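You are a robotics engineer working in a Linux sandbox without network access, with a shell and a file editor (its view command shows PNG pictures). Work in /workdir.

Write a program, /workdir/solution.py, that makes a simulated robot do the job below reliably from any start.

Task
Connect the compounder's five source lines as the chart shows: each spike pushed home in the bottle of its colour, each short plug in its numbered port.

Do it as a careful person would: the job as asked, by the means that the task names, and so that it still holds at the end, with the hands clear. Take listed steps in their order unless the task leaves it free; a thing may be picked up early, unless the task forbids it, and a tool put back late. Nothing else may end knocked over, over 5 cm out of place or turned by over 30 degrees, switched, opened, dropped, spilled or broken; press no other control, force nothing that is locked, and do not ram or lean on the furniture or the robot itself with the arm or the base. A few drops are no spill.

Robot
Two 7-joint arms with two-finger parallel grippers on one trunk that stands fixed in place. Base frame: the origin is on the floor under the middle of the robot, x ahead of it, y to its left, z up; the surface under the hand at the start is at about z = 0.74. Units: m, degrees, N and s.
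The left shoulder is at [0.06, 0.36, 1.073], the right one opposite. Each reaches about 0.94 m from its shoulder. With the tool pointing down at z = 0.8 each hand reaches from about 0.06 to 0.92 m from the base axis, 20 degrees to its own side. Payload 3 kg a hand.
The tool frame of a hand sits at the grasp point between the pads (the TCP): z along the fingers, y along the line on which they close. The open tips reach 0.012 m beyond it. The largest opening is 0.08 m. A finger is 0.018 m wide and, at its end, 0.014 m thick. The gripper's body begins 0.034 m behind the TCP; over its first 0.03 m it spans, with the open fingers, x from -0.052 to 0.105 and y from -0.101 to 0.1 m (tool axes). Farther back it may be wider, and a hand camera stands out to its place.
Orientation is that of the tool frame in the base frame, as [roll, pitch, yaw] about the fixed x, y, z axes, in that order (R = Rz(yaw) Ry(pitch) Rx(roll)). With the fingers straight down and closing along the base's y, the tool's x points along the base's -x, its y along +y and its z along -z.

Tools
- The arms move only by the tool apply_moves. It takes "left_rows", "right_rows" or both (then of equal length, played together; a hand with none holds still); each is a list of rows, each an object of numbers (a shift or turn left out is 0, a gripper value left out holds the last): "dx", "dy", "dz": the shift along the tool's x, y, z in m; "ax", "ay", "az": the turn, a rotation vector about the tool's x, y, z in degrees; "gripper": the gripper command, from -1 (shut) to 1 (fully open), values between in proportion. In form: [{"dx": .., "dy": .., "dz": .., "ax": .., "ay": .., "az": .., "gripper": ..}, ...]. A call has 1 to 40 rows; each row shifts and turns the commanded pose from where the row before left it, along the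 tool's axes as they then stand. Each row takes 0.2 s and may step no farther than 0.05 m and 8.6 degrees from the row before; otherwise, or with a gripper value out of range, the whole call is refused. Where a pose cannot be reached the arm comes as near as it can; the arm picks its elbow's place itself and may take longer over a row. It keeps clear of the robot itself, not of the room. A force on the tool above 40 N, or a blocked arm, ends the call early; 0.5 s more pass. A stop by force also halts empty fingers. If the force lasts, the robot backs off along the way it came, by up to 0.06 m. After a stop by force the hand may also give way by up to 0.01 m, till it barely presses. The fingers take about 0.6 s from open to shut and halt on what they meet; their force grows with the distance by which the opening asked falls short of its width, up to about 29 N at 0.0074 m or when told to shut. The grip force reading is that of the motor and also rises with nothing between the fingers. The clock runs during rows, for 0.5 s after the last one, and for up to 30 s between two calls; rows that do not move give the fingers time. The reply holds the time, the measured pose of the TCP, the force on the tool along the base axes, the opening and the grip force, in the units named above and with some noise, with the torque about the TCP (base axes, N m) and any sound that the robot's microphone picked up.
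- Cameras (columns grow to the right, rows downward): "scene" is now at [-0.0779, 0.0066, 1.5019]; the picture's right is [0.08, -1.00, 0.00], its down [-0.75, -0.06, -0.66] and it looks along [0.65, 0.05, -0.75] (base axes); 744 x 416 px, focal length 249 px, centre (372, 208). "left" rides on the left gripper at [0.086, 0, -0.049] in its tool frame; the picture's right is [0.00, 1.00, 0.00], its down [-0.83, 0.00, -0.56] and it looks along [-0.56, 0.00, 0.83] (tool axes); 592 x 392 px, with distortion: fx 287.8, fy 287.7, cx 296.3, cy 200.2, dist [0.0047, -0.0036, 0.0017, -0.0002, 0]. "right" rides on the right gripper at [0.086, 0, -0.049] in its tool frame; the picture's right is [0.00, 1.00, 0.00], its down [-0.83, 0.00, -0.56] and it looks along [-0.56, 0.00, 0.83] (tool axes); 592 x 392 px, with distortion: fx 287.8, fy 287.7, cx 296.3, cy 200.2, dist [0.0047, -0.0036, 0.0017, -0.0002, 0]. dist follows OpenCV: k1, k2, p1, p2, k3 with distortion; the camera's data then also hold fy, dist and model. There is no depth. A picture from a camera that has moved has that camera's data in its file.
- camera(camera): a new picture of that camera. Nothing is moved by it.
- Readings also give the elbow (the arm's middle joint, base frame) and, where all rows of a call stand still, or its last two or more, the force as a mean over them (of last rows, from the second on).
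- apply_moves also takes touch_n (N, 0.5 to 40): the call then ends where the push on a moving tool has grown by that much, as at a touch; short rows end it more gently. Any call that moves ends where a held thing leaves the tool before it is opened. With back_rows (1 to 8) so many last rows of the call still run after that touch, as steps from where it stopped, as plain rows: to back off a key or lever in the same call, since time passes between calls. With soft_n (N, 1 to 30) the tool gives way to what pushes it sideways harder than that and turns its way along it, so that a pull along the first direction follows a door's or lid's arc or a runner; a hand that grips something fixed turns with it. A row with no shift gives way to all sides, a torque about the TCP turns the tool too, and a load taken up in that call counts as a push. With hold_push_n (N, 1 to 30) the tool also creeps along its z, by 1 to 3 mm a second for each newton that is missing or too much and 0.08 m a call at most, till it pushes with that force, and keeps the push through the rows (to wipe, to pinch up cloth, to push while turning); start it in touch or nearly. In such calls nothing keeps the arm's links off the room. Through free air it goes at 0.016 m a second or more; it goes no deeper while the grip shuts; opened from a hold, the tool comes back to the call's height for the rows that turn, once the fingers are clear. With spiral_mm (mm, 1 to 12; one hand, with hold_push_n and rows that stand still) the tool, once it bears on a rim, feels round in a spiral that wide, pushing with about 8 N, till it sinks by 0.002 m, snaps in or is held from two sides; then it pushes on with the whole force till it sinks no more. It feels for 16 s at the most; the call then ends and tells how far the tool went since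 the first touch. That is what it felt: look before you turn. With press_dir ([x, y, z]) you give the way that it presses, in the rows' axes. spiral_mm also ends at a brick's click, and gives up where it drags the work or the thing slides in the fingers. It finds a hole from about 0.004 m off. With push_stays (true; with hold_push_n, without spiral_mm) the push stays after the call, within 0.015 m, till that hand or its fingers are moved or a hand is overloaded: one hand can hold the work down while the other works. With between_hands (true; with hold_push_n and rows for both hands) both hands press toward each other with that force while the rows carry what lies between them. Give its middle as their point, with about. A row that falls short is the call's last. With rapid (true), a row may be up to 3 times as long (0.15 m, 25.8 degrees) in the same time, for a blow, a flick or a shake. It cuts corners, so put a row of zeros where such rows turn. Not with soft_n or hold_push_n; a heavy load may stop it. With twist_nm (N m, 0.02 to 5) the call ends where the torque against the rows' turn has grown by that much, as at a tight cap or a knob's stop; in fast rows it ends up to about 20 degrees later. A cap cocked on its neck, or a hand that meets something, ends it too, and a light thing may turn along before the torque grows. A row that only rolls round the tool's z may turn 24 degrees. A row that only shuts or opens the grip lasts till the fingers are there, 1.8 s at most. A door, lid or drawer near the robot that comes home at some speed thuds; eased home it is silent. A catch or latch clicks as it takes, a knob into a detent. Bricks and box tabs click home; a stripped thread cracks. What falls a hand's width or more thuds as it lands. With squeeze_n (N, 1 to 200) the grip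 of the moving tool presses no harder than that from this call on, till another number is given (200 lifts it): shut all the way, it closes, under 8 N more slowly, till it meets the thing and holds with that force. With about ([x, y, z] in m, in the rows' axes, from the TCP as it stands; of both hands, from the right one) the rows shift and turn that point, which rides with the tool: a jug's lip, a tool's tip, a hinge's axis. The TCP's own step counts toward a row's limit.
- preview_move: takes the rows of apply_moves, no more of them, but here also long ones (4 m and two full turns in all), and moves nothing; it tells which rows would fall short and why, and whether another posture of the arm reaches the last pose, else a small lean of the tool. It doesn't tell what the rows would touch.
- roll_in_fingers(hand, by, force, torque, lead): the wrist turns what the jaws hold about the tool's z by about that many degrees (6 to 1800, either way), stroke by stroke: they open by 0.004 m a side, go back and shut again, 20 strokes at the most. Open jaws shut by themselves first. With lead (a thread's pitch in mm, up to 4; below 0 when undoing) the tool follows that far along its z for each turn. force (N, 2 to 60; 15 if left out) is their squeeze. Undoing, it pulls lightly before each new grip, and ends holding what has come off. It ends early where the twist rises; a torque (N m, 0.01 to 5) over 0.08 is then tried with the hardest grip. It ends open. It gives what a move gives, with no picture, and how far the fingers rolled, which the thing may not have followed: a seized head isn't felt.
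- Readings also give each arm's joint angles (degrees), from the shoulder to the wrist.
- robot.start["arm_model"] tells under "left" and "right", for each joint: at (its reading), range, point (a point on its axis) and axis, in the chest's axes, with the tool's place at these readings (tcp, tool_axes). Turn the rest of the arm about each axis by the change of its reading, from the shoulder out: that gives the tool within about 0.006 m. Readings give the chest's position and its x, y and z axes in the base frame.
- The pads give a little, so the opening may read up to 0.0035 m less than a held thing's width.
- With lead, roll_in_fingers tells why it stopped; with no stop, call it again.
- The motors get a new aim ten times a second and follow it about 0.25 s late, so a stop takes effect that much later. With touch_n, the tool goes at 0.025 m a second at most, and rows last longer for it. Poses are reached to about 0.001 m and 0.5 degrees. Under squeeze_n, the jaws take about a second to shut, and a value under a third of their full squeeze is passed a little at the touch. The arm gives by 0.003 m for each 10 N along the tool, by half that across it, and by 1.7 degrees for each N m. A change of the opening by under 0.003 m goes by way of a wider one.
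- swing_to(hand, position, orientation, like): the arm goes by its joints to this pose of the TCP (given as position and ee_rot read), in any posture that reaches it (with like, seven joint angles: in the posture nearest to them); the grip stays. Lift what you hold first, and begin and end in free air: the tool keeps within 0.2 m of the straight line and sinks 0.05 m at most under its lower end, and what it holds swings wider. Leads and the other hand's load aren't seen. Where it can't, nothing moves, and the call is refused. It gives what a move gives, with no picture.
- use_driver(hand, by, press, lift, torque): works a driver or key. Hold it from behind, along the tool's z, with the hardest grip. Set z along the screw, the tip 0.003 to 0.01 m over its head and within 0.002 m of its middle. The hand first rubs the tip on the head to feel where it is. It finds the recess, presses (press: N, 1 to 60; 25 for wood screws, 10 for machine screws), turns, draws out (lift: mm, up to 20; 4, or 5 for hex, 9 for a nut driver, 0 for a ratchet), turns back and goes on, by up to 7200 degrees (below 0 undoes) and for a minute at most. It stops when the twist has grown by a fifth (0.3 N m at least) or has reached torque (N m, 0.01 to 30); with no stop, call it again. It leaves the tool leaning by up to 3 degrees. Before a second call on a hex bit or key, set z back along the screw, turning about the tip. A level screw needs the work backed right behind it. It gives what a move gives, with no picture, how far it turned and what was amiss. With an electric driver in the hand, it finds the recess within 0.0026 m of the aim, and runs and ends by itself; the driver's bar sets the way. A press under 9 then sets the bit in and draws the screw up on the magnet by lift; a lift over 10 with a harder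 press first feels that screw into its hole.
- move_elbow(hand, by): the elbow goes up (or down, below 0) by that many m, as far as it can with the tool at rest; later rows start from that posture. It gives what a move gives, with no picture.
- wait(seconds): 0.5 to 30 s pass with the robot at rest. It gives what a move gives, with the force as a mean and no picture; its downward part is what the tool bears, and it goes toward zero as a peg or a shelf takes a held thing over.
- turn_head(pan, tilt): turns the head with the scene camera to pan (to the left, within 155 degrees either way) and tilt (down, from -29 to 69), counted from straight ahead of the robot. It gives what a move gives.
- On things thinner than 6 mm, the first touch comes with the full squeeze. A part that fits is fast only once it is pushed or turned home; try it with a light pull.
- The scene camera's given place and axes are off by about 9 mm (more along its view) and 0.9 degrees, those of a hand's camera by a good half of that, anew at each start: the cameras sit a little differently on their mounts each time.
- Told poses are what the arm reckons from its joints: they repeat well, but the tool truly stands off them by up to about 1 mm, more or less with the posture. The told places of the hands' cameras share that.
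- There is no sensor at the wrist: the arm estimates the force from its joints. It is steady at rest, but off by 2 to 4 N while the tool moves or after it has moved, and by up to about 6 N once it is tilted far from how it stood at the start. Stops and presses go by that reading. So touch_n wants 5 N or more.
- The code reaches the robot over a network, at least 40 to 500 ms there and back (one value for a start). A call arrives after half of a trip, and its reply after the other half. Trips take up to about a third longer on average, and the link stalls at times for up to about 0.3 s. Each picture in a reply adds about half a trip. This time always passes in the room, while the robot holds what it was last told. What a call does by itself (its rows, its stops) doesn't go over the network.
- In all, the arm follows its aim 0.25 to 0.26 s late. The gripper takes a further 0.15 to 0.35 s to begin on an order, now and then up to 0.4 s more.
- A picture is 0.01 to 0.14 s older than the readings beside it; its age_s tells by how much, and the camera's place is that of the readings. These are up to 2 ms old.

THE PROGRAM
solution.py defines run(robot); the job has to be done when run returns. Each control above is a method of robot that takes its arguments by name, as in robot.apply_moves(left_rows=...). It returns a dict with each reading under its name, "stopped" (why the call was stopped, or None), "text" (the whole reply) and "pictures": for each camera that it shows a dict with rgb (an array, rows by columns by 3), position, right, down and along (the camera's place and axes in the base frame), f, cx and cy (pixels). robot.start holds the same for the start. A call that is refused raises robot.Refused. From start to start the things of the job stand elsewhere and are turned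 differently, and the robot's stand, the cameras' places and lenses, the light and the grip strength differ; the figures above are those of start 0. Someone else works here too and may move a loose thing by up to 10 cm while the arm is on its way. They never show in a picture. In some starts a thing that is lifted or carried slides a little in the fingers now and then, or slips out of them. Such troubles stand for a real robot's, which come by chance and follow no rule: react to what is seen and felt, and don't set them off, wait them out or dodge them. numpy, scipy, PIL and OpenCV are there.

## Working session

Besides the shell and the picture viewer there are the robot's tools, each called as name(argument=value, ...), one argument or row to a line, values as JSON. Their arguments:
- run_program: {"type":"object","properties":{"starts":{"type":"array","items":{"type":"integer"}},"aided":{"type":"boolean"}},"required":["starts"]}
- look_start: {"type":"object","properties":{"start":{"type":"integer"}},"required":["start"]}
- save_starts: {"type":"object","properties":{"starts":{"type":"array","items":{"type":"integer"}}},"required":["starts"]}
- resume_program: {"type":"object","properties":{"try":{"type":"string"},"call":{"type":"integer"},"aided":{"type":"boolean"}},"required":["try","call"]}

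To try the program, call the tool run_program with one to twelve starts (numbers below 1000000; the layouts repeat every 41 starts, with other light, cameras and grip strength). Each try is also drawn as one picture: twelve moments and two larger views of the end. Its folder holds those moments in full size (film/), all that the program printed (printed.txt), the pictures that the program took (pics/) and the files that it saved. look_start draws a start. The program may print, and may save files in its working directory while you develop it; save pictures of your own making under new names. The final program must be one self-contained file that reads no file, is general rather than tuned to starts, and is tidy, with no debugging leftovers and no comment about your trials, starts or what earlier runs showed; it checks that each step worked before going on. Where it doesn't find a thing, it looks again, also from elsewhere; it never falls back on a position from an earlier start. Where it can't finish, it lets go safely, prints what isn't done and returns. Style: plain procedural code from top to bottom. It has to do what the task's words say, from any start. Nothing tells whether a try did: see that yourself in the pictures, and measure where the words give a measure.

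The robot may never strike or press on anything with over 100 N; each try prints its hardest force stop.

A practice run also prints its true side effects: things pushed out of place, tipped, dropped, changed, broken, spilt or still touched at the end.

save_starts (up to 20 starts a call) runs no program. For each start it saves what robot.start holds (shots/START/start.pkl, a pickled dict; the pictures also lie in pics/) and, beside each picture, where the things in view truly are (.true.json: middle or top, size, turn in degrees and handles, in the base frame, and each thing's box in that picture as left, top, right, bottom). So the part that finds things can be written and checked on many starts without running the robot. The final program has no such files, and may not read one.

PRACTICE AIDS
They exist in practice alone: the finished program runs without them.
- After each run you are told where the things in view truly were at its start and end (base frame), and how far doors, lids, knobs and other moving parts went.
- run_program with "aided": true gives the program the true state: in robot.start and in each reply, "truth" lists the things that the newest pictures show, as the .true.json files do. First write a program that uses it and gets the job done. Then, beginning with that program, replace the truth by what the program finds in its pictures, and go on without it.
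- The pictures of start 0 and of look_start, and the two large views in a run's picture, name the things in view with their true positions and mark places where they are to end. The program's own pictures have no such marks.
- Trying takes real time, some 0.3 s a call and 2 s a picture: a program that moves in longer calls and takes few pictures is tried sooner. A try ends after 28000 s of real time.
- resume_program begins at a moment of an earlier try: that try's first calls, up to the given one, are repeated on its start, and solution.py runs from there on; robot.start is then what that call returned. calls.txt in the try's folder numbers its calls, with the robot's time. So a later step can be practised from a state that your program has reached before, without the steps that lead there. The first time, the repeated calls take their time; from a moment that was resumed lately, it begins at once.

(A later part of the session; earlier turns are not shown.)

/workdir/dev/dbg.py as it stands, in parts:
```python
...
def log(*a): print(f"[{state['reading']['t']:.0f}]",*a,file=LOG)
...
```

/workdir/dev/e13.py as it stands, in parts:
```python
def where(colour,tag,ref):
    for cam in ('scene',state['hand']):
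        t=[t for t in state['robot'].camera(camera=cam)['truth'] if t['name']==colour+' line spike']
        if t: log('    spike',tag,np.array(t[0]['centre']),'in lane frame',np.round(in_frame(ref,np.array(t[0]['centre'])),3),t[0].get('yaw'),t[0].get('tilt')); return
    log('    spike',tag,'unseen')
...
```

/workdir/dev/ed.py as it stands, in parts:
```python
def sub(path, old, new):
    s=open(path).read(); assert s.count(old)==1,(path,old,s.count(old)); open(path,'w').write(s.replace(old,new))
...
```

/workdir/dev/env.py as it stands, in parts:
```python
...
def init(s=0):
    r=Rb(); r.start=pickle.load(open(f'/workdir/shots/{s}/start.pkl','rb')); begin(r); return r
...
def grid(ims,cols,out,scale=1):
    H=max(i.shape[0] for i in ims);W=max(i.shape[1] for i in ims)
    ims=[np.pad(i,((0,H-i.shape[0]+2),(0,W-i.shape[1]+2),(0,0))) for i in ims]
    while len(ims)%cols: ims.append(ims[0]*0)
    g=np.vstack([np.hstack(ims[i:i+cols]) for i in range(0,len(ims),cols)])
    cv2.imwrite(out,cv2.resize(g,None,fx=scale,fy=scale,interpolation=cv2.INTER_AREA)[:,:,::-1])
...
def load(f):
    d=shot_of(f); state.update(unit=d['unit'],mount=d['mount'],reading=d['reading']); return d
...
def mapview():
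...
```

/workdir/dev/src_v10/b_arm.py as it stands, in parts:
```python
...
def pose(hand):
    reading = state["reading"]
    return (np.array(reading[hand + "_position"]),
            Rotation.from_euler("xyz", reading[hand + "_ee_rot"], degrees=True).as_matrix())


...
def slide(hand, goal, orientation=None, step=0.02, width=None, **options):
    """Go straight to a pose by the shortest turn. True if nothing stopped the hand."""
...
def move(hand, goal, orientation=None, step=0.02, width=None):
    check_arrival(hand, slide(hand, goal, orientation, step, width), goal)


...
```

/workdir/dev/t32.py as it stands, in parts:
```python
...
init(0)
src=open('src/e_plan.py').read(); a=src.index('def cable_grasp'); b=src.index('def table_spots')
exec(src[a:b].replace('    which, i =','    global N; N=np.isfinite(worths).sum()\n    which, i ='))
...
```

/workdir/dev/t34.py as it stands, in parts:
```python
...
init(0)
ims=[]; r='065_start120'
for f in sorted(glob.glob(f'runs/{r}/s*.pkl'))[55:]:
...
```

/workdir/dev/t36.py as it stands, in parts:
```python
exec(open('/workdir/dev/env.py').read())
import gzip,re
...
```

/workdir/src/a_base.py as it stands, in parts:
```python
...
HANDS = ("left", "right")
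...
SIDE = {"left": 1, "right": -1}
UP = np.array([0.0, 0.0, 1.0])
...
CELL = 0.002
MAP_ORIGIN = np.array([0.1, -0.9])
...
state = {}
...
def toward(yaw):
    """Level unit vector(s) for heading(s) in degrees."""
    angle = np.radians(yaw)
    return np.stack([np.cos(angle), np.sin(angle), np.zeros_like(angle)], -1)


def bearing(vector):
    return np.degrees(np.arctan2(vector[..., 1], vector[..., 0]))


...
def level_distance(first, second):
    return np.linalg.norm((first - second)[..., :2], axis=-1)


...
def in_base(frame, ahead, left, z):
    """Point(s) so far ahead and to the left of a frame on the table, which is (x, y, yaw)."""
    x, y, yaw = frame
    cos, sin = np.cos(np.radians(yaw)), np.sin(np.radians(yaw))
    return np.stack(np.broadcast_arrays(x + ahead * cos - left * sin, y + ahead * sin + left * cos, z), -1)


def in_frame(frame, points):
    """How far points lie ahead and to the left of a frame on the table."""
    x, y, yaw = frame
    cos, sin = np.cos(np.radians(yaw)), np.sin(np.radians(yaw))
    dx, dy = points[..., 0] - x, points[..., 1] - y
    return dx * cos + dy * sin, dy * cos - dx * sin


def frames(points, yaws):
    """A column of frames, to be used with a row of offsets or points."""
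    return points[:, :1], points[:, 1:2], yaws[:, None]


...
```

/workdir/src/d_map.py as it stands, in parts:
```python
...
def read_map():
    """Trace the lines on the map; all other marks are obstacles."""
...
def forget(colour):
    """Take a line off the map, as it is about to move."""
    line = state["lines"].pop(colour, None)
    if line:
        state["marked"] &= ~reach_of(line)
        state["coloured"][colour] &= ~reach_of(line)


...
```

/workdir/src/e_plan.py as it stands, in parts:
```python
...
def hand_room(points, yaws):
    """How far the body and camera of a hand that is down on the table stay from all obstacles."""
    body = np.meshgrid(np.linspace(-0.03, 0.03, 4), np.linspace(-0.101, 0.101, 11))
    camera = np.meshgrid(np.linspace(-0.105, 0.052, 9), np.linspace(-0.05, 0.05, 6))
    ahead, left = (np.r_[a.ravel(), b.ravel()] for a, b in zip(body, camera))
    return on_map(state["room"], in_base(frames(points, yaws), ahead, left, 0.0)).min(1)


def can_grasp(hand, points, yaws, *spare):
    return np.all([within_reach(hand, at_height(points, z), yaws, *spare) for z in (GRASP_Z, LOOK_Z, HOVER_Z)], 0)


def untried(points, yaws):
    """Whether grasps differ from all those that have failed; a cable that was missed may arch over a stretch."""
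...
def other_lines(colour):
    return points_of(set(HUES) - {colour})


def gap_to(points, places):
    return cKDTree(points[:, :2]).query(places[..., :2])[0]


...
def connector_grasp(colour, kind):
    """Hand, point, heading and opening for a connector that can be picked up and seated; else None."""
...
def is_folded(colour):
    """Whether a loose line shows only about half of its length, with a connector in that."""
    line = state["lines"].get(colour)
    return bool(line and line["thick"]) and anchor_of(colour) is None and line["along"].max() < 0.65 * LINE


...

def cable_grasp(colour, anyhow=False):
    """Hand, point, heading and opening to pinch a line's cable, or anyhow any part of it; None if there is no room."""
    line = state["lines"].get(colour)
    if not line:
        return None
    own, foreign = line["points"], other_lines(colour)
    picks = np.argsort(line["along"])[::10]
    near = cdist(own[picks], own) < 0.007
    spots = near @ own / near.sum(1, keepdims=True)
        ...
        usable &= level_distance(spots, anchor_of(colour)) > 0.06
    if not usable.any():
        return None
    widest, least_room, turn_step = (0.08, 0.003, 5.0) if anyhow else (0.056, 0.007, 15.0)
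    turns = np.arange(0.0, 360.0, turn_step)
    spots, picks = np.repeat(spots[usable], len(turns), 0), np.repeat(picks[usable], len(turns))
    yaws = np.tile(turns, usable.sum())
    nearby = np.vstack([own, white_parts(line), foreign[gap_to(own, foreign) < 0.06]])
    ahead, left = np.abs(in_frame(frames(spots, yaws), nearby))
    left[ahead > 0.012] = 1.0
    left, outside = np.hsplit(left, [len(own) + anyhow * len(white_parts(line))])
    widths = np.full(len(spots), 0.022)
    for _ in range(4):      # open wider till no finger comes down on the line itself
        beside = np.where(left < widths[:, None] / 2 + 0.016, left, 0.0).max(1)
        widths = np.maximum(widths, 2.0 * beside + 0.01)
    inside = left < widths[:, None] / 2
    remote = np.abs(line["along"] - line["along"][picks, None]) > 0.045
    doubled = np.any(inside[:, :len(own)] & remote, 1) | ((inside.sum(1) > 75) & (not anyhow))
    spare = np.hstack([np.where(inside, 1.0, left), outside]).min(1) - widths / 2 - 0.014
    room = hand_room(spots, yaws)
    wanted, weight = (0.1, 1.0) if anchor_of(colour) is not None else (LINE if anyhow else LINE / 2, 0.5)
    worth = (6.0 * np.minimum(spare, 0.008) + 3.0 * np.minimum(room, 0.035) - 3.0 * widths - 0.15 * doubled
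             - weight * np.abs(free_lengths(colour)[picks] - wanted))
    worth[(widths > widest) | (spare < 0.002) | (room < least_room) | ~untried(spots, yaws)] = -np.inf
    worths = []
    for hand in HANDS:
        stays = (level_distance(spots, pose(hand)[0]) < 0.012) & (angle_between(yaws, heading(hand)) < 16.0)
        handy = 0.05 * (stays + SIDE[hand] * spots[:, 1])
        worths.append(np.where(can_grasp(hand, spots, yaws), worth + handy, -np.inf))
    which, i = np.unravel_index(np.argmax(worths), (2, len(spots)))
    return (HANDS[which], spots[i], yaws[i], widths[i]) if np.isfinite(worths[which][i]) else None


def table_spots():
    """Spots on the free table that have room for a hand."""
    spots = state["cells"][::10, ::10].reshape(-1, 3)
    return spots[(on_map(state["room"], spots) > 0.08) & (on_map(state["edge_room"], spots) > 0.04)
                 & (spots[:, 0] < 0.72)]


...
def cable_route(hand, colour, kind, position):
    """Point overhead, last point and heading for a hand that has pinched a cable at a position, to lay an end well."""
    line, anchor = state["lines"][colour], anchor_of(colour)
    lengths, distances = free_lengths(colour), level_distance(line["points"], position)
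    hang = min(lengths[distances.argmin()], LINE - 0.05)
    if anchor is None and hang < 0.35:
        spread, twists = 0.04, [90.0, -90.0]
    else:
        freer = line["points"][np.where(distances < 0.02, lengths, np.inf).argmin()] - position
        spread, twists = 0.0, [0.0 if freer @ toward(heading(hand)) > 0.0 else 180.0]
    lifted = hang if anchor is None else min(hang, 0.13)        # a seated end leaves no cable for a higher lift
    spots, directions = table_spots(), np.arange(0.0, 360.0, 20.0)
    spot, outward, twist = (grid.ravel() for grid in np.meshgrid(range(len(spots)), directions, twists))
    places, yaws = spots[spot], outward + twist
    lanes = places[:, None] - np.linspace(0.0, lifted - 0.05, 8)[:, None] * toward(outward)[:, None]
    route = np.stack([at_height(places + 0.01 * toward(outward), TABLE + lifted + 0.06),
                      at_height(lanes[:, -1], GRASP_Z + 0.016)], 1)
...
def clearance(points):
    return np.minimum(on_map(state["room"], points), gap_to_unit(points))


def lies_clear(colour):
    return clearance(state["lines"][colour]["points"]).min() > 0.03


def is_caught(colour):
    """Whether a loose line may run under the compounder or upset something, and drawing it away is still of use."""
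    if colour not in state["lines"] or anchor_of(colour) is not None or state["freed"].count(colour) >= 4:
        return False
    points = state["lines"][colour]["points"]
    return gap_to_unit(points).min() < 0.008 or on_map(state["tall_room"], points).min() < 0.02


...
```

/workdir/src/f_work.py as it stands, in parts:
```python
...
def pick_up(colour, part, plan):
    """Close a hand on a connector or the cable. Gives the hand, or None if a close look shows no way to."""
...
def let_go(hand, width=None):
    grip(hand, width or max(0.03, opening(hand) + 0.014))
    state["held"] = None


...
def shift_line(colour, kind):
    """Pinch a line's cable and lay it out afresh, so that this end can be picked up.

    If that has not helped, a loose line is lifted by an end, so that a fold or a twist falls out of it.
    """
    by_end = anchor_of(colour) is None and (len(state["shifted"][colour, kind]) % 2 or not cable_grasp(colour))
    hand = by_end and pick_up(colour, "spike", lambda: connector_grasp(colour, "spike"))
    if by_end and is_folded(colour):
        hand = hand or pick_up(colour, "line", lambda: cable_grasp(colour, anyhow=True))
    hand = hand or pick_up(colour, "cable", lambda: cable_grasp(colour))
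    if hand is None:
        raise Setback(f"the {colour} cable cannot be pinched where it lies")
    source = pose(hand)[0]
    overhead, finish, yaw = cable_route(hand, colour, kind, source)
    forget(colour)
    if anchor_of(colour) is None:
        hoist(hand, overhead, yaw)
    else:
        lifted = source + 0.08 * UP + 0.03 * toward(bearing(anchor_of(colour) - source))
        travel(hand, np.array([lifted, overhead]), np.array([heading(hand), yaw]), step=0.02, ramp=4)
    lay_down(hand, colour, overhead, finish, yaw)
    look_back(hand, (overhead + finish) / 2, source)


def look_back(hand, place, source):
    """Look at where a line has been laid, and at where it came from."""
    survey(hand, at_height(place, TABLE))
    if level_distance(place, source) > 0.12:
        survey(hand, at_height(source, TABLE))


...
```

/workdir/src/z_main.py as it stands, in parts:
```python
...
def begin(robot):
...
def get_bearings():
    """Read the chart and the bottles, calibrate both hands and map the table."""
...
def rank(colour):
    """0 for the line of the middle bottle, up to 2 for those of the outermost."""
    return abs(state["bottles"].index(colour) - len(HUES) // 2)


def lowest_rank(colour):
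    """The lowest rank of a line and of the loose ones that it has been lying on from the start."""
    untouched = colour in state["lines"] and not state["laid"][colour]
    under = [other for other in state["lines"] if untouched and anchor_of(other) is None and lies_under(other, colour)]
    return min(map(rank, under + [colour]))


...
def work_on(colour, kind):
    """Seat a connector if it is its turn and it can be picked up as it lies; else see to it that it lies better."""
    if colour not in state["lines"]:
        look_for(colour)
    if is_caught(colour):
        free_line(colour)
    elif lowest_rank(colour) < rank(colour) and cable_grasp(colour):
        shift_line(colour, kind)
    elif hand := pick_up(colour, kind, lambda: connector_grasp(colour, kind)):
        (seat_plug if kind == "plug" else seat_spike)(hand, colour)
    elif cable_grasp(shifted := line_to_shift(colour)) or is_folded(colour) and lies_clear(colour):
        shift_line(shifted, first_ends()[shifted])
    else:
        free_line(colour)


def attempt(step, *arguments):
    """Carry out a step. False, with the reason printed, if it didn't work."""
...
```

View /workdir/v/a.png

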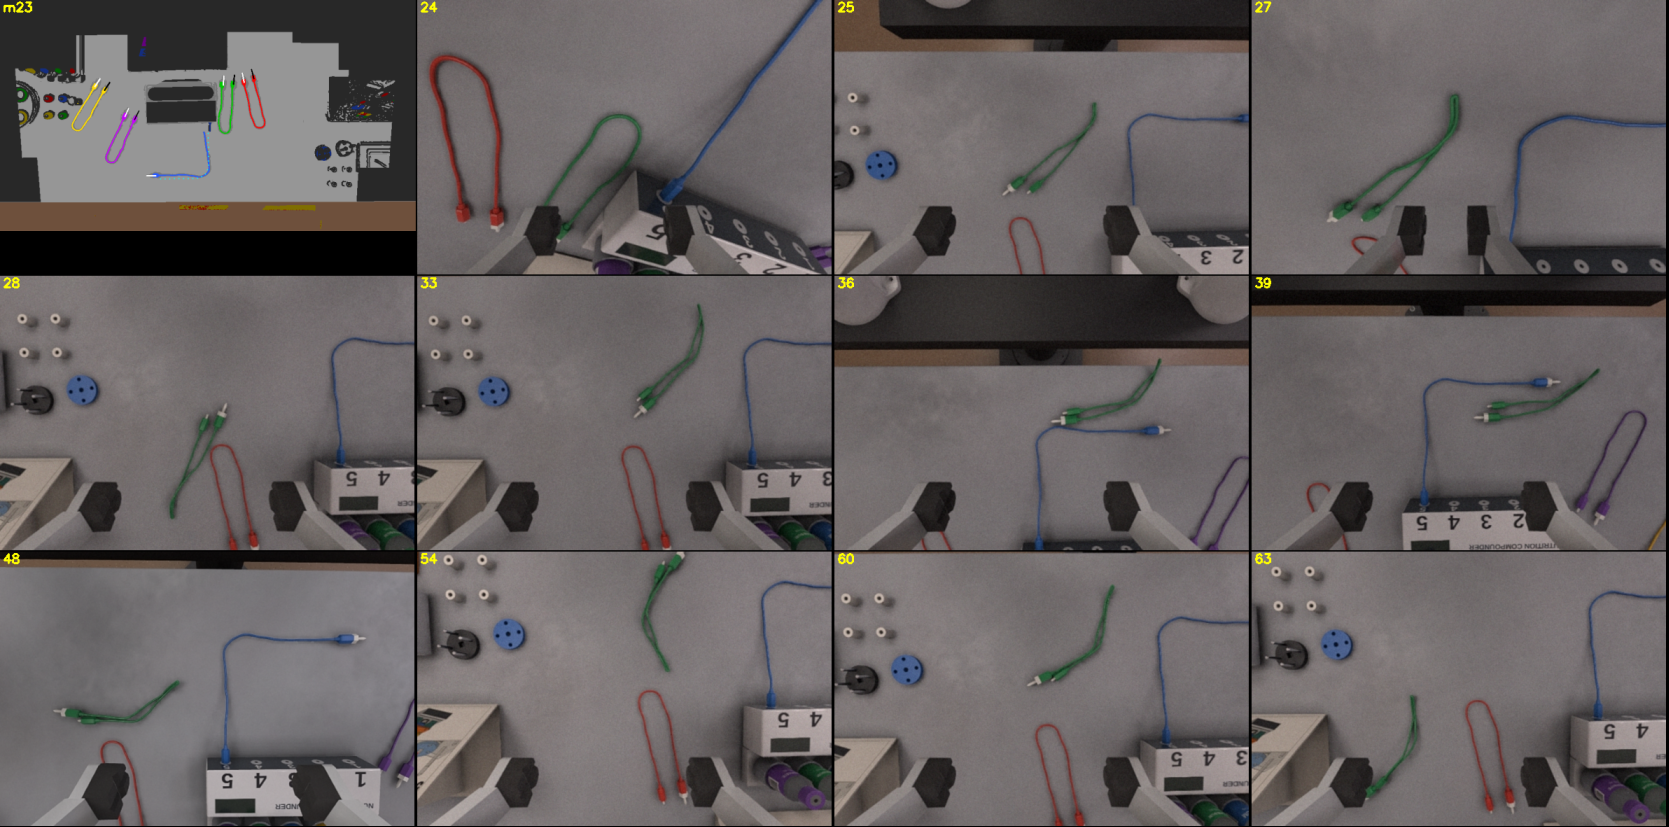

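```bash
cd /workdir; cat > dev/t35.py <<'E'
exec(open('/workdir/dev/env.py').read())
import gzip,re
src=open('src/e_plan.py').read(); a=src.index('def cable_grasp'); b=src.index('def table_spots')
exec(src[a:b].replace('    which, i =','''    W=np.max(worths,0); o=np.argsort(-W)[:np.isfinite(W).sum()]
    print("   n",len(o),"not doubled",(~doubled[o]).sum())
    for k in list(o[:3])+[k for k in o if not doubled[k] and widths[k]<0.04][:2]: print("     ",spots[k][:2],yaws[k],"w %.3f room %.3f worth %.3f"%(widths[k],room[k],W[k]),doubled[k],inside[k].sum())
    which, i ='''))
def und(f):
    st=pickle.load(gzip.open(f)); init(0); state.update(st); lines=st['lines']; read_map(); state['lines']=lines
for r,t,c in (('131',173,'green'),('118',617,'yellow'),('122',505,'yellow')):
    f=min(glob.glob(f'runs/065_start{r}/d*.pkz'),key=lambda f:abs(int(f[-8:-4])-t)); und(f); print(f,is_caught(c),rank(c),lowest_rank(c),clearance(state['lines'][c]['points']).min())
    print('  cable'); cable_grasp(c); print('  any'); cable_grasp(c,True)
E
python dev/t35.py
```

```text
runs/065_start131/d0173.pkz False 1 1 0.009486805145157096
  cable
   n 4 not doubled 4
      [ 0.5262 -0.0884] 30.0 w 0.055 room 0.008 worth -0.101 False 64
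      [ 0.684  -0.1058] 135.0 w 0.039 room 0.010 worth -0.125 False 51
      [ 0.69  -0.106] 135.0 w 0.038 room 0.010 worth -0.127 False 51
      [ 0.684  -0.1058] 135.0 w 0.039 room 0.010 worth -0.125 False 51
      [ 0.69  -0.106] 135.0 w 0.038 room 0.010 worth -0.127 False 51
  any
   n 100 not doubled 100
      [ 0.704  -0.1058] 145.0 w 0.032 room 0.010 worth -0.035 False 44
      [ 0.696  -0.1062] 140.0 w 0.034 room 0.010 worth -0.045 False 46
      [ 0.696  -0.1062] 145.0 w 0.032 room 0.004 worth -0.056 False 44
      [ 0.704  -0.1058] 145.0 w 0.032 room 0.010 worth -0.035 False 44
      [ 0.696  -0.1062] 140.0 w 0.034 room 0.010 worth -0.045 False 46
runs/065_start118/d0617.pkz True 1 1 0.0
  cable
   n 3 not doubled 3
      [0.5159 0.3877] 0.0 w 0.055 room 0.015 worth -0.065 False 68
      [0.5669 0.3348] 15.0 w 0.052 room 0.008 worth -0.116 False 58
      [0.5887 0.3237] 30.0 w 0.055 room 0.012 worth -0.125 False 66
  any
   n 171 not doubled 171
      [0.6833 0.254 ] 95.0 w 0.039 room 0.034 worth 0.042 False 79
      [0.6824 0.2565] 95.0 w 0.041 room 0.032 worth 0.030 False 93
      [0.6824 0.2565] 90.0 w 0.043 room 0.033 worth 0.027 False 98
      [0.6833 0.254 ] 95.0 w 0.039 room 0.034 worth 0.042 False 79
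      [0.68  0.262] 100.0 w 0.039 room 0.025 worth -0.006 False 111
runs/065_start122/d0482.pkz True 1 1 0.0
  cable
   n 6 not doubled 6
      [0.7661 0.4083] 105.0 w 0.050 room 0.012 worth -0.132 False 68
      [0.7601 0.4103] 105.0 w 0.050 room 0.010 worth -0.134 False 66
      [0.7541 0.4125] 105.0 w 0.050 room 0.008 worth -0.137 False 65
  any
   n 47 not doubled 47
      [0.8317 0.3791] 325.0 w 0.032 room 0.004 worth -0.018 False 64
      [0.8305 0.3801] 325.0 w 0.032 room 0.004 worth -0.019 False 70
      [0.8229 0.3822] 315.0 w 0.040 room 0.004 worth -0.047 False 99
      [0.8317 0.3791] 325.0 w 0.032 room 0.004 worth -0.018 False 64
      [0.8305 0.3801] 325.0 w 0.032 room 0.004 worth -0.019 False 70
```

```bash
cd /workdir; python - <<'E'
exec(open('/workdir/dev/ed.py').read())
sub('src/e_plan.py','''    ahead, left = np.abs(in_frame(frames(spots, yaws), nearby))
    left[ahead > 0.012] = 1.0
''','''    ahead, left = in_frame(frames(spots, yaws), nearby)
    left = np.where(np.abs(ahead) > 0.012, 1.0, np.abs(left))
''')
sub('src/e_plan.py','''    spare = np.hstack(''','''    creases = (widths > 0.036) & (np.abs((ahead[:, :left.shape[1]] * inside).sum(1)) > 0.003 * inside.sum(1))
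    spare = np.hstack(''')
sub('src/e_plan.py','''    worth[(widths > widest) | (spare < 0.002) | (room < least_room) | ~untried(spots, yaws)] = -np.inf
''','''    worth[(widths > widest) | (spare < 0.002) | (room < least_room) | ~untried(spots, yaws)] = -np.inf
    worth[creases & (not anyhow)] = -np.inf         # a bend that is squeezed flat stays so
''')
sub('src/e_plan.py','''def table_spots():''','''def pin_grasp(colour):
    """Hand, point, heading and opening for the pin that sticks out farthest at a folded line's ends; else None."""
    if not is_folded(colour):
        return None
    points = state["lines"][colour]["points"]
    distances = level_distance(points, state["lines"][colour]["thick"][0])
    outward = bearing(points[distances < 0.04].mean(0) - points[distances < 0.08].mean(0))
    reach = np.where(distances < 0.07, points @ toward(outward), -np.inf)
    point = points[reach > reach.max() - 0.004].mean(0) + 0.015 * toward(outward)
    grasps = [(hand, point, yaw, 0.026) for hand in sorted(HANDS, key=lambda hand: -SIDE[hand] * point[1])
              for yaw in (outward, outward + 180.0)
              if can_grasp(hand, point, yaw) and hand_room(point[None], np.array([yaw]))[0] > 0.012]
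    return grasps[0] if grasps and gap_to(other_lines(colour), point) > 0.03 and untried(point, outward) else None


def table_spots():''')
sub('src/e_plan.py','np.where(distances < 0.02, lengths, np.inf)','np.where(distances < distances.min() + 0.02, lengths, np.inf)')
sub('src/e_plan.py','''def lies_clear(colour):
    return clearance(state["lines"][colour]["points"]).min() > 0.03


''','')
sub('src/z_main.py',' or is_folded(colour) and lies_clear(colour):',' or pin_grasp(colour):')
sub('src/f_work.py','''    if by_end and is_folded(colour):
        hand = hand or pick_up(colour, "line", lambda: cable_grasp(colour, anyhow=True))
''','''    hand = hand or by_end and pick_up(colour, "line", lambda: pin_grasp(colour))
''')
E
python dev/t35.py | grep -A3 cable; cat > dev/t38.py <<'E'
exec(open('/workdir/dev/env.py').read())
import gzip,re
ims=[]
for r,c,ts in (('065_start131','green',(224,279,318,363,401,444,496,535,574,623,665,703,746,788)),('065_start118','yellow',(654,695,731,775)),('060_start111','purple',(467,505)),('065_start116','green',(952,)),('065_start120','red',(411,456,495))):
  for t in ts:
    st=pickle.load(gzip.open(f'runs/{r}/d{t:04d}.pkz')); init(0); state.update(st); lines=st['lines']; read_map(); state['lines']=lines
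    g=pin_grasp(c); im=mapview(); px=lambda p:((p[1]-MAP_ORIGIN[1])/CELL,(p[0]-MAP_ORIGIN[0])/CELL)
    cx,cy=px(lines[c]['thick'][0]); M=np.array([[3,0,130-3*cx],[0,3,130-3*cy]]); im=cv2.warpAffine(im,M,(260,260),flags=cv2.INTER_NEAREST)
    if g:
        for s in (-1,1):
            q=[M@[*px(in_base((*g[1][:2],g[2]),a,s*b,0.)),1] for a,b in ((-.009,.013),(.009,.013),(.009,.027),(-.009,.027))]
            cv2.polylines(im,[np.int32(q)],True,(255,255,255))
    cv2.putText(im,r[-3:]+f' {t}',(4,16),0,0.5,(0,0,0),1); ims.append(im)
grid(ims,6,'v/a.png')
E
python dev/t38.py
```

```text
  cable
   n 3 not doubled 3
      [ 0.684  -0.1058] 135.0 w 0.039 room 0.010 worth -0.125 False 51
      [ 0.69  -0.106] 135.0 w 0.038 room 0.010 worth -0.127 False 51
--
  cable
   n 2 not doubled 2
      [0.5669 0.3348] 15.0 w 0.052 room 0.008 worth -0.116 False 58
      [0.5887 0.3237] 30.0 w 0.055 room 0.012 worth -0.125 False 66
--
  cable
   n 6 not doubled 6
      [0.7661 0.4083] 105.0 w 0.050 room 0.012 worth -0.132 False 68
      [0.7601 0.4103] 105.0 w 0.050 room 0.010 worth -0.134 False 66
```

View /workdir/v/a.png

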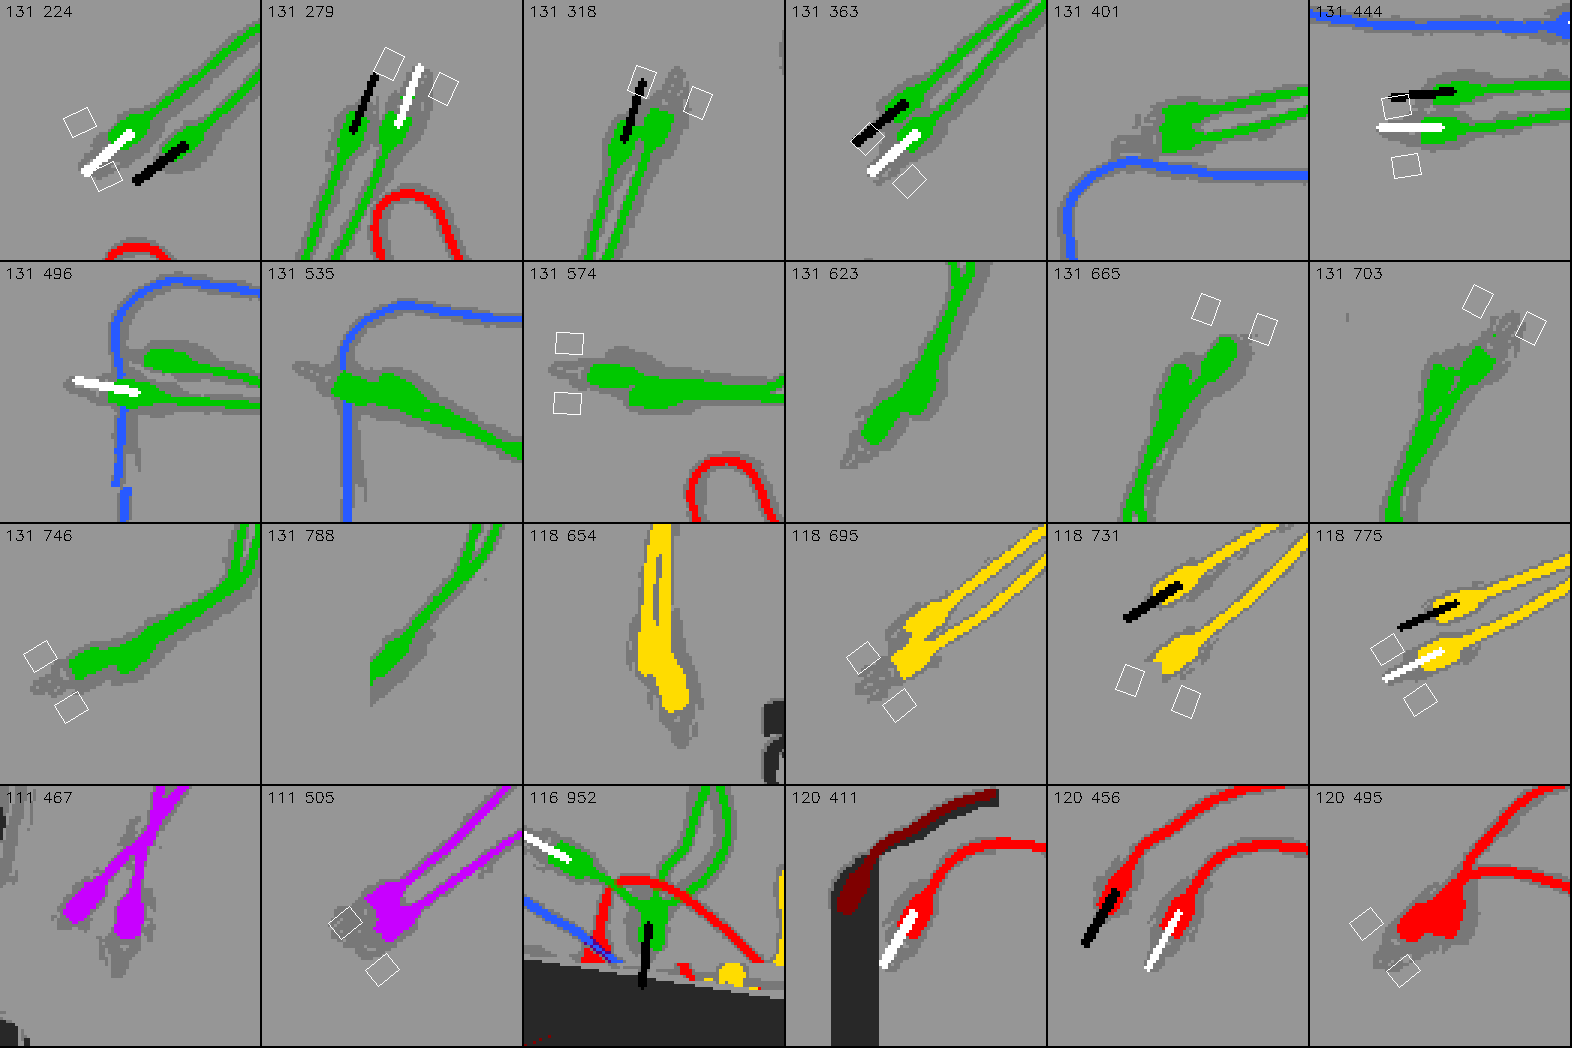

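```bash
cd /workdir; python - <<'E'
exec(open('/workdir/dev/ed.py').read())
sub('src/e_plan.py','points[distances < 0.04].mean(0) - points[distances < 0.08].mean(0)','points[distances < 0.06].mean(0) - points[distances < 0.13].mean(0)')
sub('src/e_plan.py','(hand, point, yaw, 0.026)','(hand, point, yaw, 0.034)')
E
cat > dev/e38.py <<'E'
import os
def run(robot):
    s=int(os.getcwd().split('start')[-1]) if 'start' in os.getcwd() else None
    begin(robot); get_bearings()
    c='green' if state['lines']['green']['points'][:,1].mean()>-0.15 else 'yellow'
    crease=int(abs(robot.start['left_position'][0])*1e4)%2==0 if s is None else s in (131,172,118)
    log('colour',c,'crease',crease,s)
    if crease:
        g=('right',np.array([0.5258,-0.0870,0.743]),30.0,0.054) if c=='green' else ('left',np.array([0.5168,0.388,0.743]),0.0,0.054)
        def forced():
            hand=pick_up(c,'cable',lambda:g); source=pose(hand)[0]
            move(hand, source + 0.015 * UP, step=0.01)
            slide(hand,source+np.array([-0.12,-0.03 if c=='green' else -0.08,0.03]),step=0.005); forget(c); let_go(hand); look_back(hand,source-[0.03,0,0],source)
        attempt(forced)
    for _ in range(5):
        if connector_grasp(c,'plug') and not is_caught(c): log('PLUG GRASPABLE'); break
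        if not attempt(work_on,c,'plug'):
            state['setbacks'][c]+=1; attempt(tidy_up); attempt(survey_table)
    else: log('graspable at end',connector_grasp(c,'plug'))
E
sh dev/build.sh dev/e38.py; python dev/t38.py
```

```text
(no output)
```

run_program(
  starts=[131,172,118,159,213,200],
  aided=true,
)

```text
start 131: the program ran to its end; ended at 159 s after 87 calls; force stops 0; side effects: none; picture: runs/066_start131/film.png
truly, at the start (base frame, m): red source line middle [0.636, -0.206, 0.743]; red line spike middle [0.757, -0.156, 0.747], turned -77.0 degrees; red line plug middle [0.764, -0.199, 0.746], turned -77.0 degrees; yellow source line middle [0.616, 0.527, 0.743]; yellow line spike middle [0.738, 0.48, 0.747], turned -121.0 degrees; yellow line plug middle [0.714, 0.443, 0.746], turned -121.0 degrees; blue source line middle [0.716, -0.366, 0.743]; blue line spike middle [0.807, -0.272, 0.747], turned -54.0 degrees; blue line plug middle [0.831, -0.309, 0.746], turned -54.0 degrees; green source line middle [0.614, -0.079, 0.743]; green line spike middle [0.745, -0.068, 0.747], turned -95.0 degrees; green line plug middle [0.739, -0.112, 0.746], turned -95.0 degrees; purple source line middle [0.481, 0.388, 0.743]; purple line spike middle [0.608, 0.354, 0.747], turned -115.0 degrees; purple line plug middle [0.587, 0.315, 0.746], turned -115.0 degrees; potassium bottle middle [0.693, 0.23, 0.814], turned -89.0 degrees
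truly, at the end (base frame, m): red source line middle [0.636, -0.206, 0.743]; red line spike middle [0.757, -0.156, 0.747], turned -77.0 degrees; red line plug middle [0.764, -0.199, 0.746], turned -77.0 degrees; yellow source line middle [0.616, 0.527, 0.743]; yellow line spike middle [0.738, 0.48, 0.747], turned -121.0 degrees; yellow line plug middle [0.714, 0.443, 0.746], turned -121.0 degrees; blue source line middle [0.716, -0.366, 0.743]; blue line spike middle [0.807, -0.272, 0.747], turned -54.0 degrees; blue line plug middle [0.831, -0.309, 0.746], turned -54.0 degrees; green source line middle [0.462, -0.203, 0.744]; green line spike middle [0.574, -0.364, 0.749], turned -156.0 degrees; green line plug middle [0.401, -0.028, 0.747], turned 17.0 degrees; purple source line middle [0.481, 0.388, 0.743]; purple line spike middle [0.608, 0.354, 0.747], turned -115.0 degrees; purple line plug middle [0.587, 0.315, 0.746], turned -115.0 degrees; phosphate bottle middle [0.699, 0.002, 0.814], turned -89.0 degrees

start 172: the program ran to its end; ended at 294 s after 150 calls; force stops 0; side effects: none; picture: runs/066_start172/film.png
truly, at the start (base frame, m): red source line middle [0.635, -0.206, 0.743]; red line spike middle [0.757, -0.156, 0.747], turned -77.0 degrees; red line plug middle [0.764, -0.199, 0.746], turned -77.0 degrees; yellow source line middle [0.616, 0.527, 0.743]; yellow line spike middle [0.739, 0.48, 0.747], turned -121.0 degrees; yellow line plug middle [0.714, 0.443, 0.746], turned -121.0 degrees; blue source line middle [0.716, -0.366, 0.743]; blue line spike middle [0.807, -0.272, 0.747], turned -54.0 degrees; blue line plug middle [0.831, -0.309, 0.746], turned -54.0 degrees; green source line middle [0.614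, -0.079, 0.743]; green line spike middle [0.745, -0.068, 0.747], turned -95.0 degrees; green line plug middle [0.739, -0.112, 0.746], turned -95.0 degrees; purple source line middle [0.481, 0.388, 0.743]; purple line spike middle [0.608, 0.353, 0.747], turned -115.0 degrees; purple line plug middle [0.587, 0.315, 0.746], turned -115.0 degrees; potassium bottle middle [0.693, 0.23, 0.814], turned -89.0 degrees
truly, at the end (base frame, m): red source line middle [0.635, -0.206, 0.743]; red line spike middle [0.757, -0.156, 0.747], turned -77.0 degrees; yellow source line middle [0.616, 0.527, 0.743]; yellow line spike middle [0.739, 0.48, 0.747], turned -121.0 degrees; blue source line middle [0.716, -0.366, 0.743]; blue line spike middle [0.807, -0.272, 0.747], turned -54.0 degrees; green source line middle [0.555, -0.271, 0.746]; green line spike middle [0.366, -0.205, 0.747], turned 48.0 degrees; green line plug middle [0.737, -0.345, 0.746], turned 72.0 degrees; purple source line middle [0.481, 0.388, 0.743]; purple line spike middle [0.608, 0.353, 0.747], turned -115.0 degrees; purple line plug middle [0.587, 0.315, 0.746], turned -115.0 degrees; yellow vial adapter middle [0.6, 0.685, 0.754], turned 90.0 degrees; green vial adapter middle [0.6, 0.623, 0.754], turned 90.0 degrees; batch carousel middle [0.64, 0.84, 0.764], turned -90.0 degrees; phosphate bottle middle [0.699, 0.002, 0.814], turned -89.0 degrees

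start 118: the program ran to its end; ended at 261 s after 132 calls; force stops 1, the hardest at 40 N; side effects: none; picture: runs/066_start118/film.png
truly, at the start (base frame, m): red source line middle [0.69, -0.359, 0.744]; red line spike middle [0.818, -0.325, 0.747], turned -88.0 degrees; red line plug middle [0.818, -0.369, 0.746], turned -88.0 degrees; yellow source line middle [0.596, 0.349, 0.743]; yellow line spike middle [0.714, 0.291, 0.747], turned -126.0 degrees; yellow line plug middle [0.687, 0.257, 0.746], turned -126.0 degrees; blue source line middle [0.548, -0.413, 0.743]; blue line spike middle [0.673, -0.374, 0.747], turned -82.0 degrees; blue line plug middle [0.677, -0.418, 0.746], turned -82.0 degrees; green source line middle [0.599, -0.231, 0.743]; green line spike middle [0.725, -0.27, 0.747], turned -117.0 degrees; green line plug middle [0.702, -0.308, 0.746], turned -117.0 degrees; purple source line middle [0.621, 0.167, 0.743]; purple line spike middle [0.746, 0.208, 0.747], turned -81.0 degrees; purple line plug middle [0.75, 0.164, 0.746], turned -81.0 degrees; potassium bottle middle [0.738, 0.06, 0.814], turned -83.0 degrees
truly, at the end (base frame, m): red source line middle [0.69, -0.359, 0.744]; yellow source line middle [0.366, 0.045, 0.746]; yellow line spike middle [0.429, 0.228, 0.748], turned 179.0 degrees; yellow line plug middle [0.362, -0.14, 0.747], turned 3.0 degrees; blue source line middle [0.548, -0.413, 0.743]; blue line spike middle [0.673, -0.374, 0.747], turned -82.0 degrees; blue line plug middle [0.677, -0.418, 0.746], turned -82.0 degrees; green source line middle [0.599, -0.231, 0.743]; green line spike middle [0.725, -0.27, 0.747], turned -117.0 degrees; green line plug middle [0.702,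 -0.308, 0.746], turned -117.0 degrees; purple source line middle [0.621, 0.167, 0.743]; purple line spike middle [0.746, 0.208, 0.747], turned -81.0 degrees; purple line plug middle [0.75, 0.164, 0.746], turned -81.0 degrees; red vial cup middle [0.575, 0.805, 0.752], turned 90.0 degrees; batch carousel middle [0.64, 0.64, 0.764], turned -90.0 degrees; blue vial cup middle [0.653, 0.805, 0.752], turned 90.0 degrees

start 159: the program ran to its end; ended at 224 s after 129 calls; force stops 1, the hardest at 40 N; side effects: none; picture: runs/066_start159/film.png
truly, at the start (base frame, m): red source line middle [0.69, -0.359, 0.744]; red line spike middle [0.818, -0.325, 0.747], turned -88.0 degrees; red line plug middle [0.818, -0.369, 0.746], turned -88.0 degrees; yellow source line middle [0.596, 0.349, 0.743]; yellow line spike middle [0.714, 0.291, 0.747], turned -126.0 degrees; yellow line plug middle [0.687, 0.257, 0.746], turned -126.0 degrees; blue source line middle [0.548, -0.413, 0.743]; blue line spike middle [0.673, -0.374, 0.747], turned -82.0 degrees; blue line plug middle [0.677, -0.418, 0.746], turned -82.0 degrees; green source line middle [0.599, -0.231, 0.743]; green line spike middle [0.725, -0.27, 0.747], turned -117.0 degrees; green line plug middle [0.702, -0.308, 0.746], turned -117.0 degrees; purple source line middle [0.621, 0.167, 0.743]; purple line spike middle [0.746, 0.208, 0.747], turned -81.0 degrees; purple line plug middle [0.75, 0.164, 0.746], turned -81.0 degrees; potassium bottle middle [0.738, 0.06, 0.814], turned -83.0 degrees
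truly, at the end (base frame, m): red source line middle [0.69, -0.359, 0.744]; red line spike middle [0.818, -0.325, 0.747], turned -88.0 degrees; red line plug middle [0.818, -0.369, 0.746], turned -88.0 degrees; yellow source line middle [0.461, 0.187, 0.743]; yellow line spike middle [0.654, 0.258, 0.747], turned -72.0 degrees; yellow line plug middle [0.344, 0.027, 0.746], turned 147.0 degrees; blue source line middle [0.548, -0.413, 0.743]; blue line spike middle [0.673, -0.374, 0.747], turned -82.0 degrees; blue line plug middle [0.677, -0.418, 0.746], turned -82.0 degrees; green source line middle [0.599, -0.231, 0.743]; green line spike middle [0.725, -0.27, 0.747], turned -117.0 degrees; green line plug middle [0.702, -0.308, 0.746], turned -117.0 degrees; purple source line middle [0.621, 0.167, 0.743]; purple line spike middle [0.746, 0.208, 0.747], turned -81.0 degrees; purple line plug middle [0.75, 0.164, 0.746], turned -81.0 degrees; nutrition compounder middle [0.708, -0.058, 0.771], turned -83.0 degrees
Setback: the yellow line cannot be taken where it lies.
Setback: the yellow line cannot be taken where it lies.

start 213: the program ran to its end; ended at 114 s after 58 calls; force stops 0; side effects: none; picture: runs/066_start213/film.png
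truly, at the start (base frame, m): red source line middle [0.636, -0.206, 0.743]; red line spike middle [0.757, -0.156, 0.747], turned -77.0 degrees; red line plug middle [0.764, -0.199, 0.746], turned -77.0 degrees; yellow source line middle [0.616, 0.527, 0.743]; yellow line spike middle [0.738, 0.48, 0.747], turned -121.0 degrees; yellow line plug middle [0.714, 0.443, 0.746], turned -121.0 degrees; blue source line middle [0.716, -0.366, 0.743]; blue line spike middle [0.807, -0.272, 0.747], turned -54.0 degrees; blue line plug middle [0.831, -0.309, 0.746], turned -54.0 degrees; green source line middle [0.614, -0.079, 0.743]; green line spike middle [0.745, -0.068, 0.747], turned -95.0 degrees; green line plug middle [0.739, -0.112, 0.746], turned -95.0 degrees; purple source line middle [0.481, 0.388, 0.743]; purple line spike middle [0.608, 0.354, 0.747], turned -115.0 degrees; purple line plug middle [0.587, 0.315, 0.746], turned -115.0 degrees; potassium bottle middle [0.693, 0.23, 0.814], turned -89.0 degrees
truly, at the end (base frame, m): red source line middle [0.636, -0.208, 0.743]; red line spike middle [0.759, -0.17, 0.747], turned -84.0 degrees; red line plug middle [0.764, -0.199, 0.746], turned -77.0 degrees; yellow source line middle [0.616, 0.527, 0.743]; yellow line spike middle [0.738, 0.48, 0.747], turned -121.0 degrees; blue source line middle [0.716, -0.366, 0.743]; blue line spike middle [0.807, -0.272, 0.747], turned -54.0 degrees; blue line plug middle [0.831, -0.309, 0.746], turned -54.0 degrees; green source line middle [0.45, -0.164, 0.743]; green line spike middle [0.442, 0.056, 0.747], turned 8.0 degrees; green line plug middle [0.502, -0.37, 0.746], turned -159.0 degrees; purple source line middle [0.481, 0.388, 0.743]; purple line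 spike middle [0.608, 0.354, 0.747], turned -115.0 degrees; purple line plug middle [0.587, 0.315, 0.746], turned -115.0 degrees; phosphate bottle middle [0.699, 0.002, 0.814], turned -89.0 degrees; magnesium bottle middle [0.697, 0.059, 0.814], turned -89.0 degrees

start 200: the program ran to its end; ended at 183 s after 99 calls; force stops 0; side effects: none; picture: runs/066_start200/film.png
truly, at the start (base frame, m): red source line middle [0.69, -0.359, 0.744]; red line spike middle [0.818, -0.325, 0.747], turned -88.0 degrees; red line plug middle [0.818, -0.369, 0.746], turned -88.0 degrees; yellow source line middle [0.596, 0.349, 0.743]; yellow line spike middle [0.714, 0.291, 0.747], turned -126.0 degrees; yellow line plug middle [0.687, 0.257, 0.746], turned -126.0 degrees; blue source line middle [0.548, -0.413, 0.743]; blue line spike middle [0.673, -0.374, 0.747], turned -82.0 degrees; blue line plug middle [0.677, -0.418, 0.746], turned -82.0 degrees; green source line middle [0.599, -0.231, 0.743]; green line spike middle [0.725, -0.27, 0.747], turned -117.0 degrees; green line plug middle [0.702, -0.308, 0.746], turned -117.0 degrees; purple source line middle [0.621, 0.167, 0.743]; purple line spike middle [0.746, 0.208, 0.747], turned -81.0 degrees; purple line plug middle [0.75, 0.164, 0.746], turned -81.0 degrees; potassium bottle middle [0.738, 0.06, 0.814], turned -83.0 degrees
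truly, at the end (base frame, m): red source line middle [0.69, -0.359, 0.744]; red line spike middle [0.818, -0.325, 0.747], turned -88.0 degrees; red line plug middle [0.818, -0.369, 0.746], turned -88.0 degrees; yellow source line middle [0.509, 0.273, 0.743]; yellow line spike middle [0.706, 0.291, 0.747], turned -88.0 degrees; yellow line plug middle [0.381, 0.133, 0.746], turned 142.0 degrees; blue source line middle [0.548, -0.413, 0.743]; blue line spike middle [0.673, -0.374, 0.747], turned -82.0 degrees; blue line plug middle [0.677, -0.418, 0.746], turned -82.0 degrees; green source line middle [0.599, -0.231, 0.743]; green line spike middle [0.725, -0.27, 0.747], turned -117.0 degrees; green line plug middle [0.702, -0.308, 0.746], turned -117.0 degrees; purple source line middle [0.621, 0.167, 0.743]; purple line spike middle [0.746, 0.208, 0.747], turned -81.0 degrees; purple line plug middle [0.75, 0.164, 0.746], turned -81.0 degrees; nutrition compounder middle [0.708, -0.058, 0.771], turned -83.0 degrees
Setback: the yellow line cannot be taken where it lies.
```

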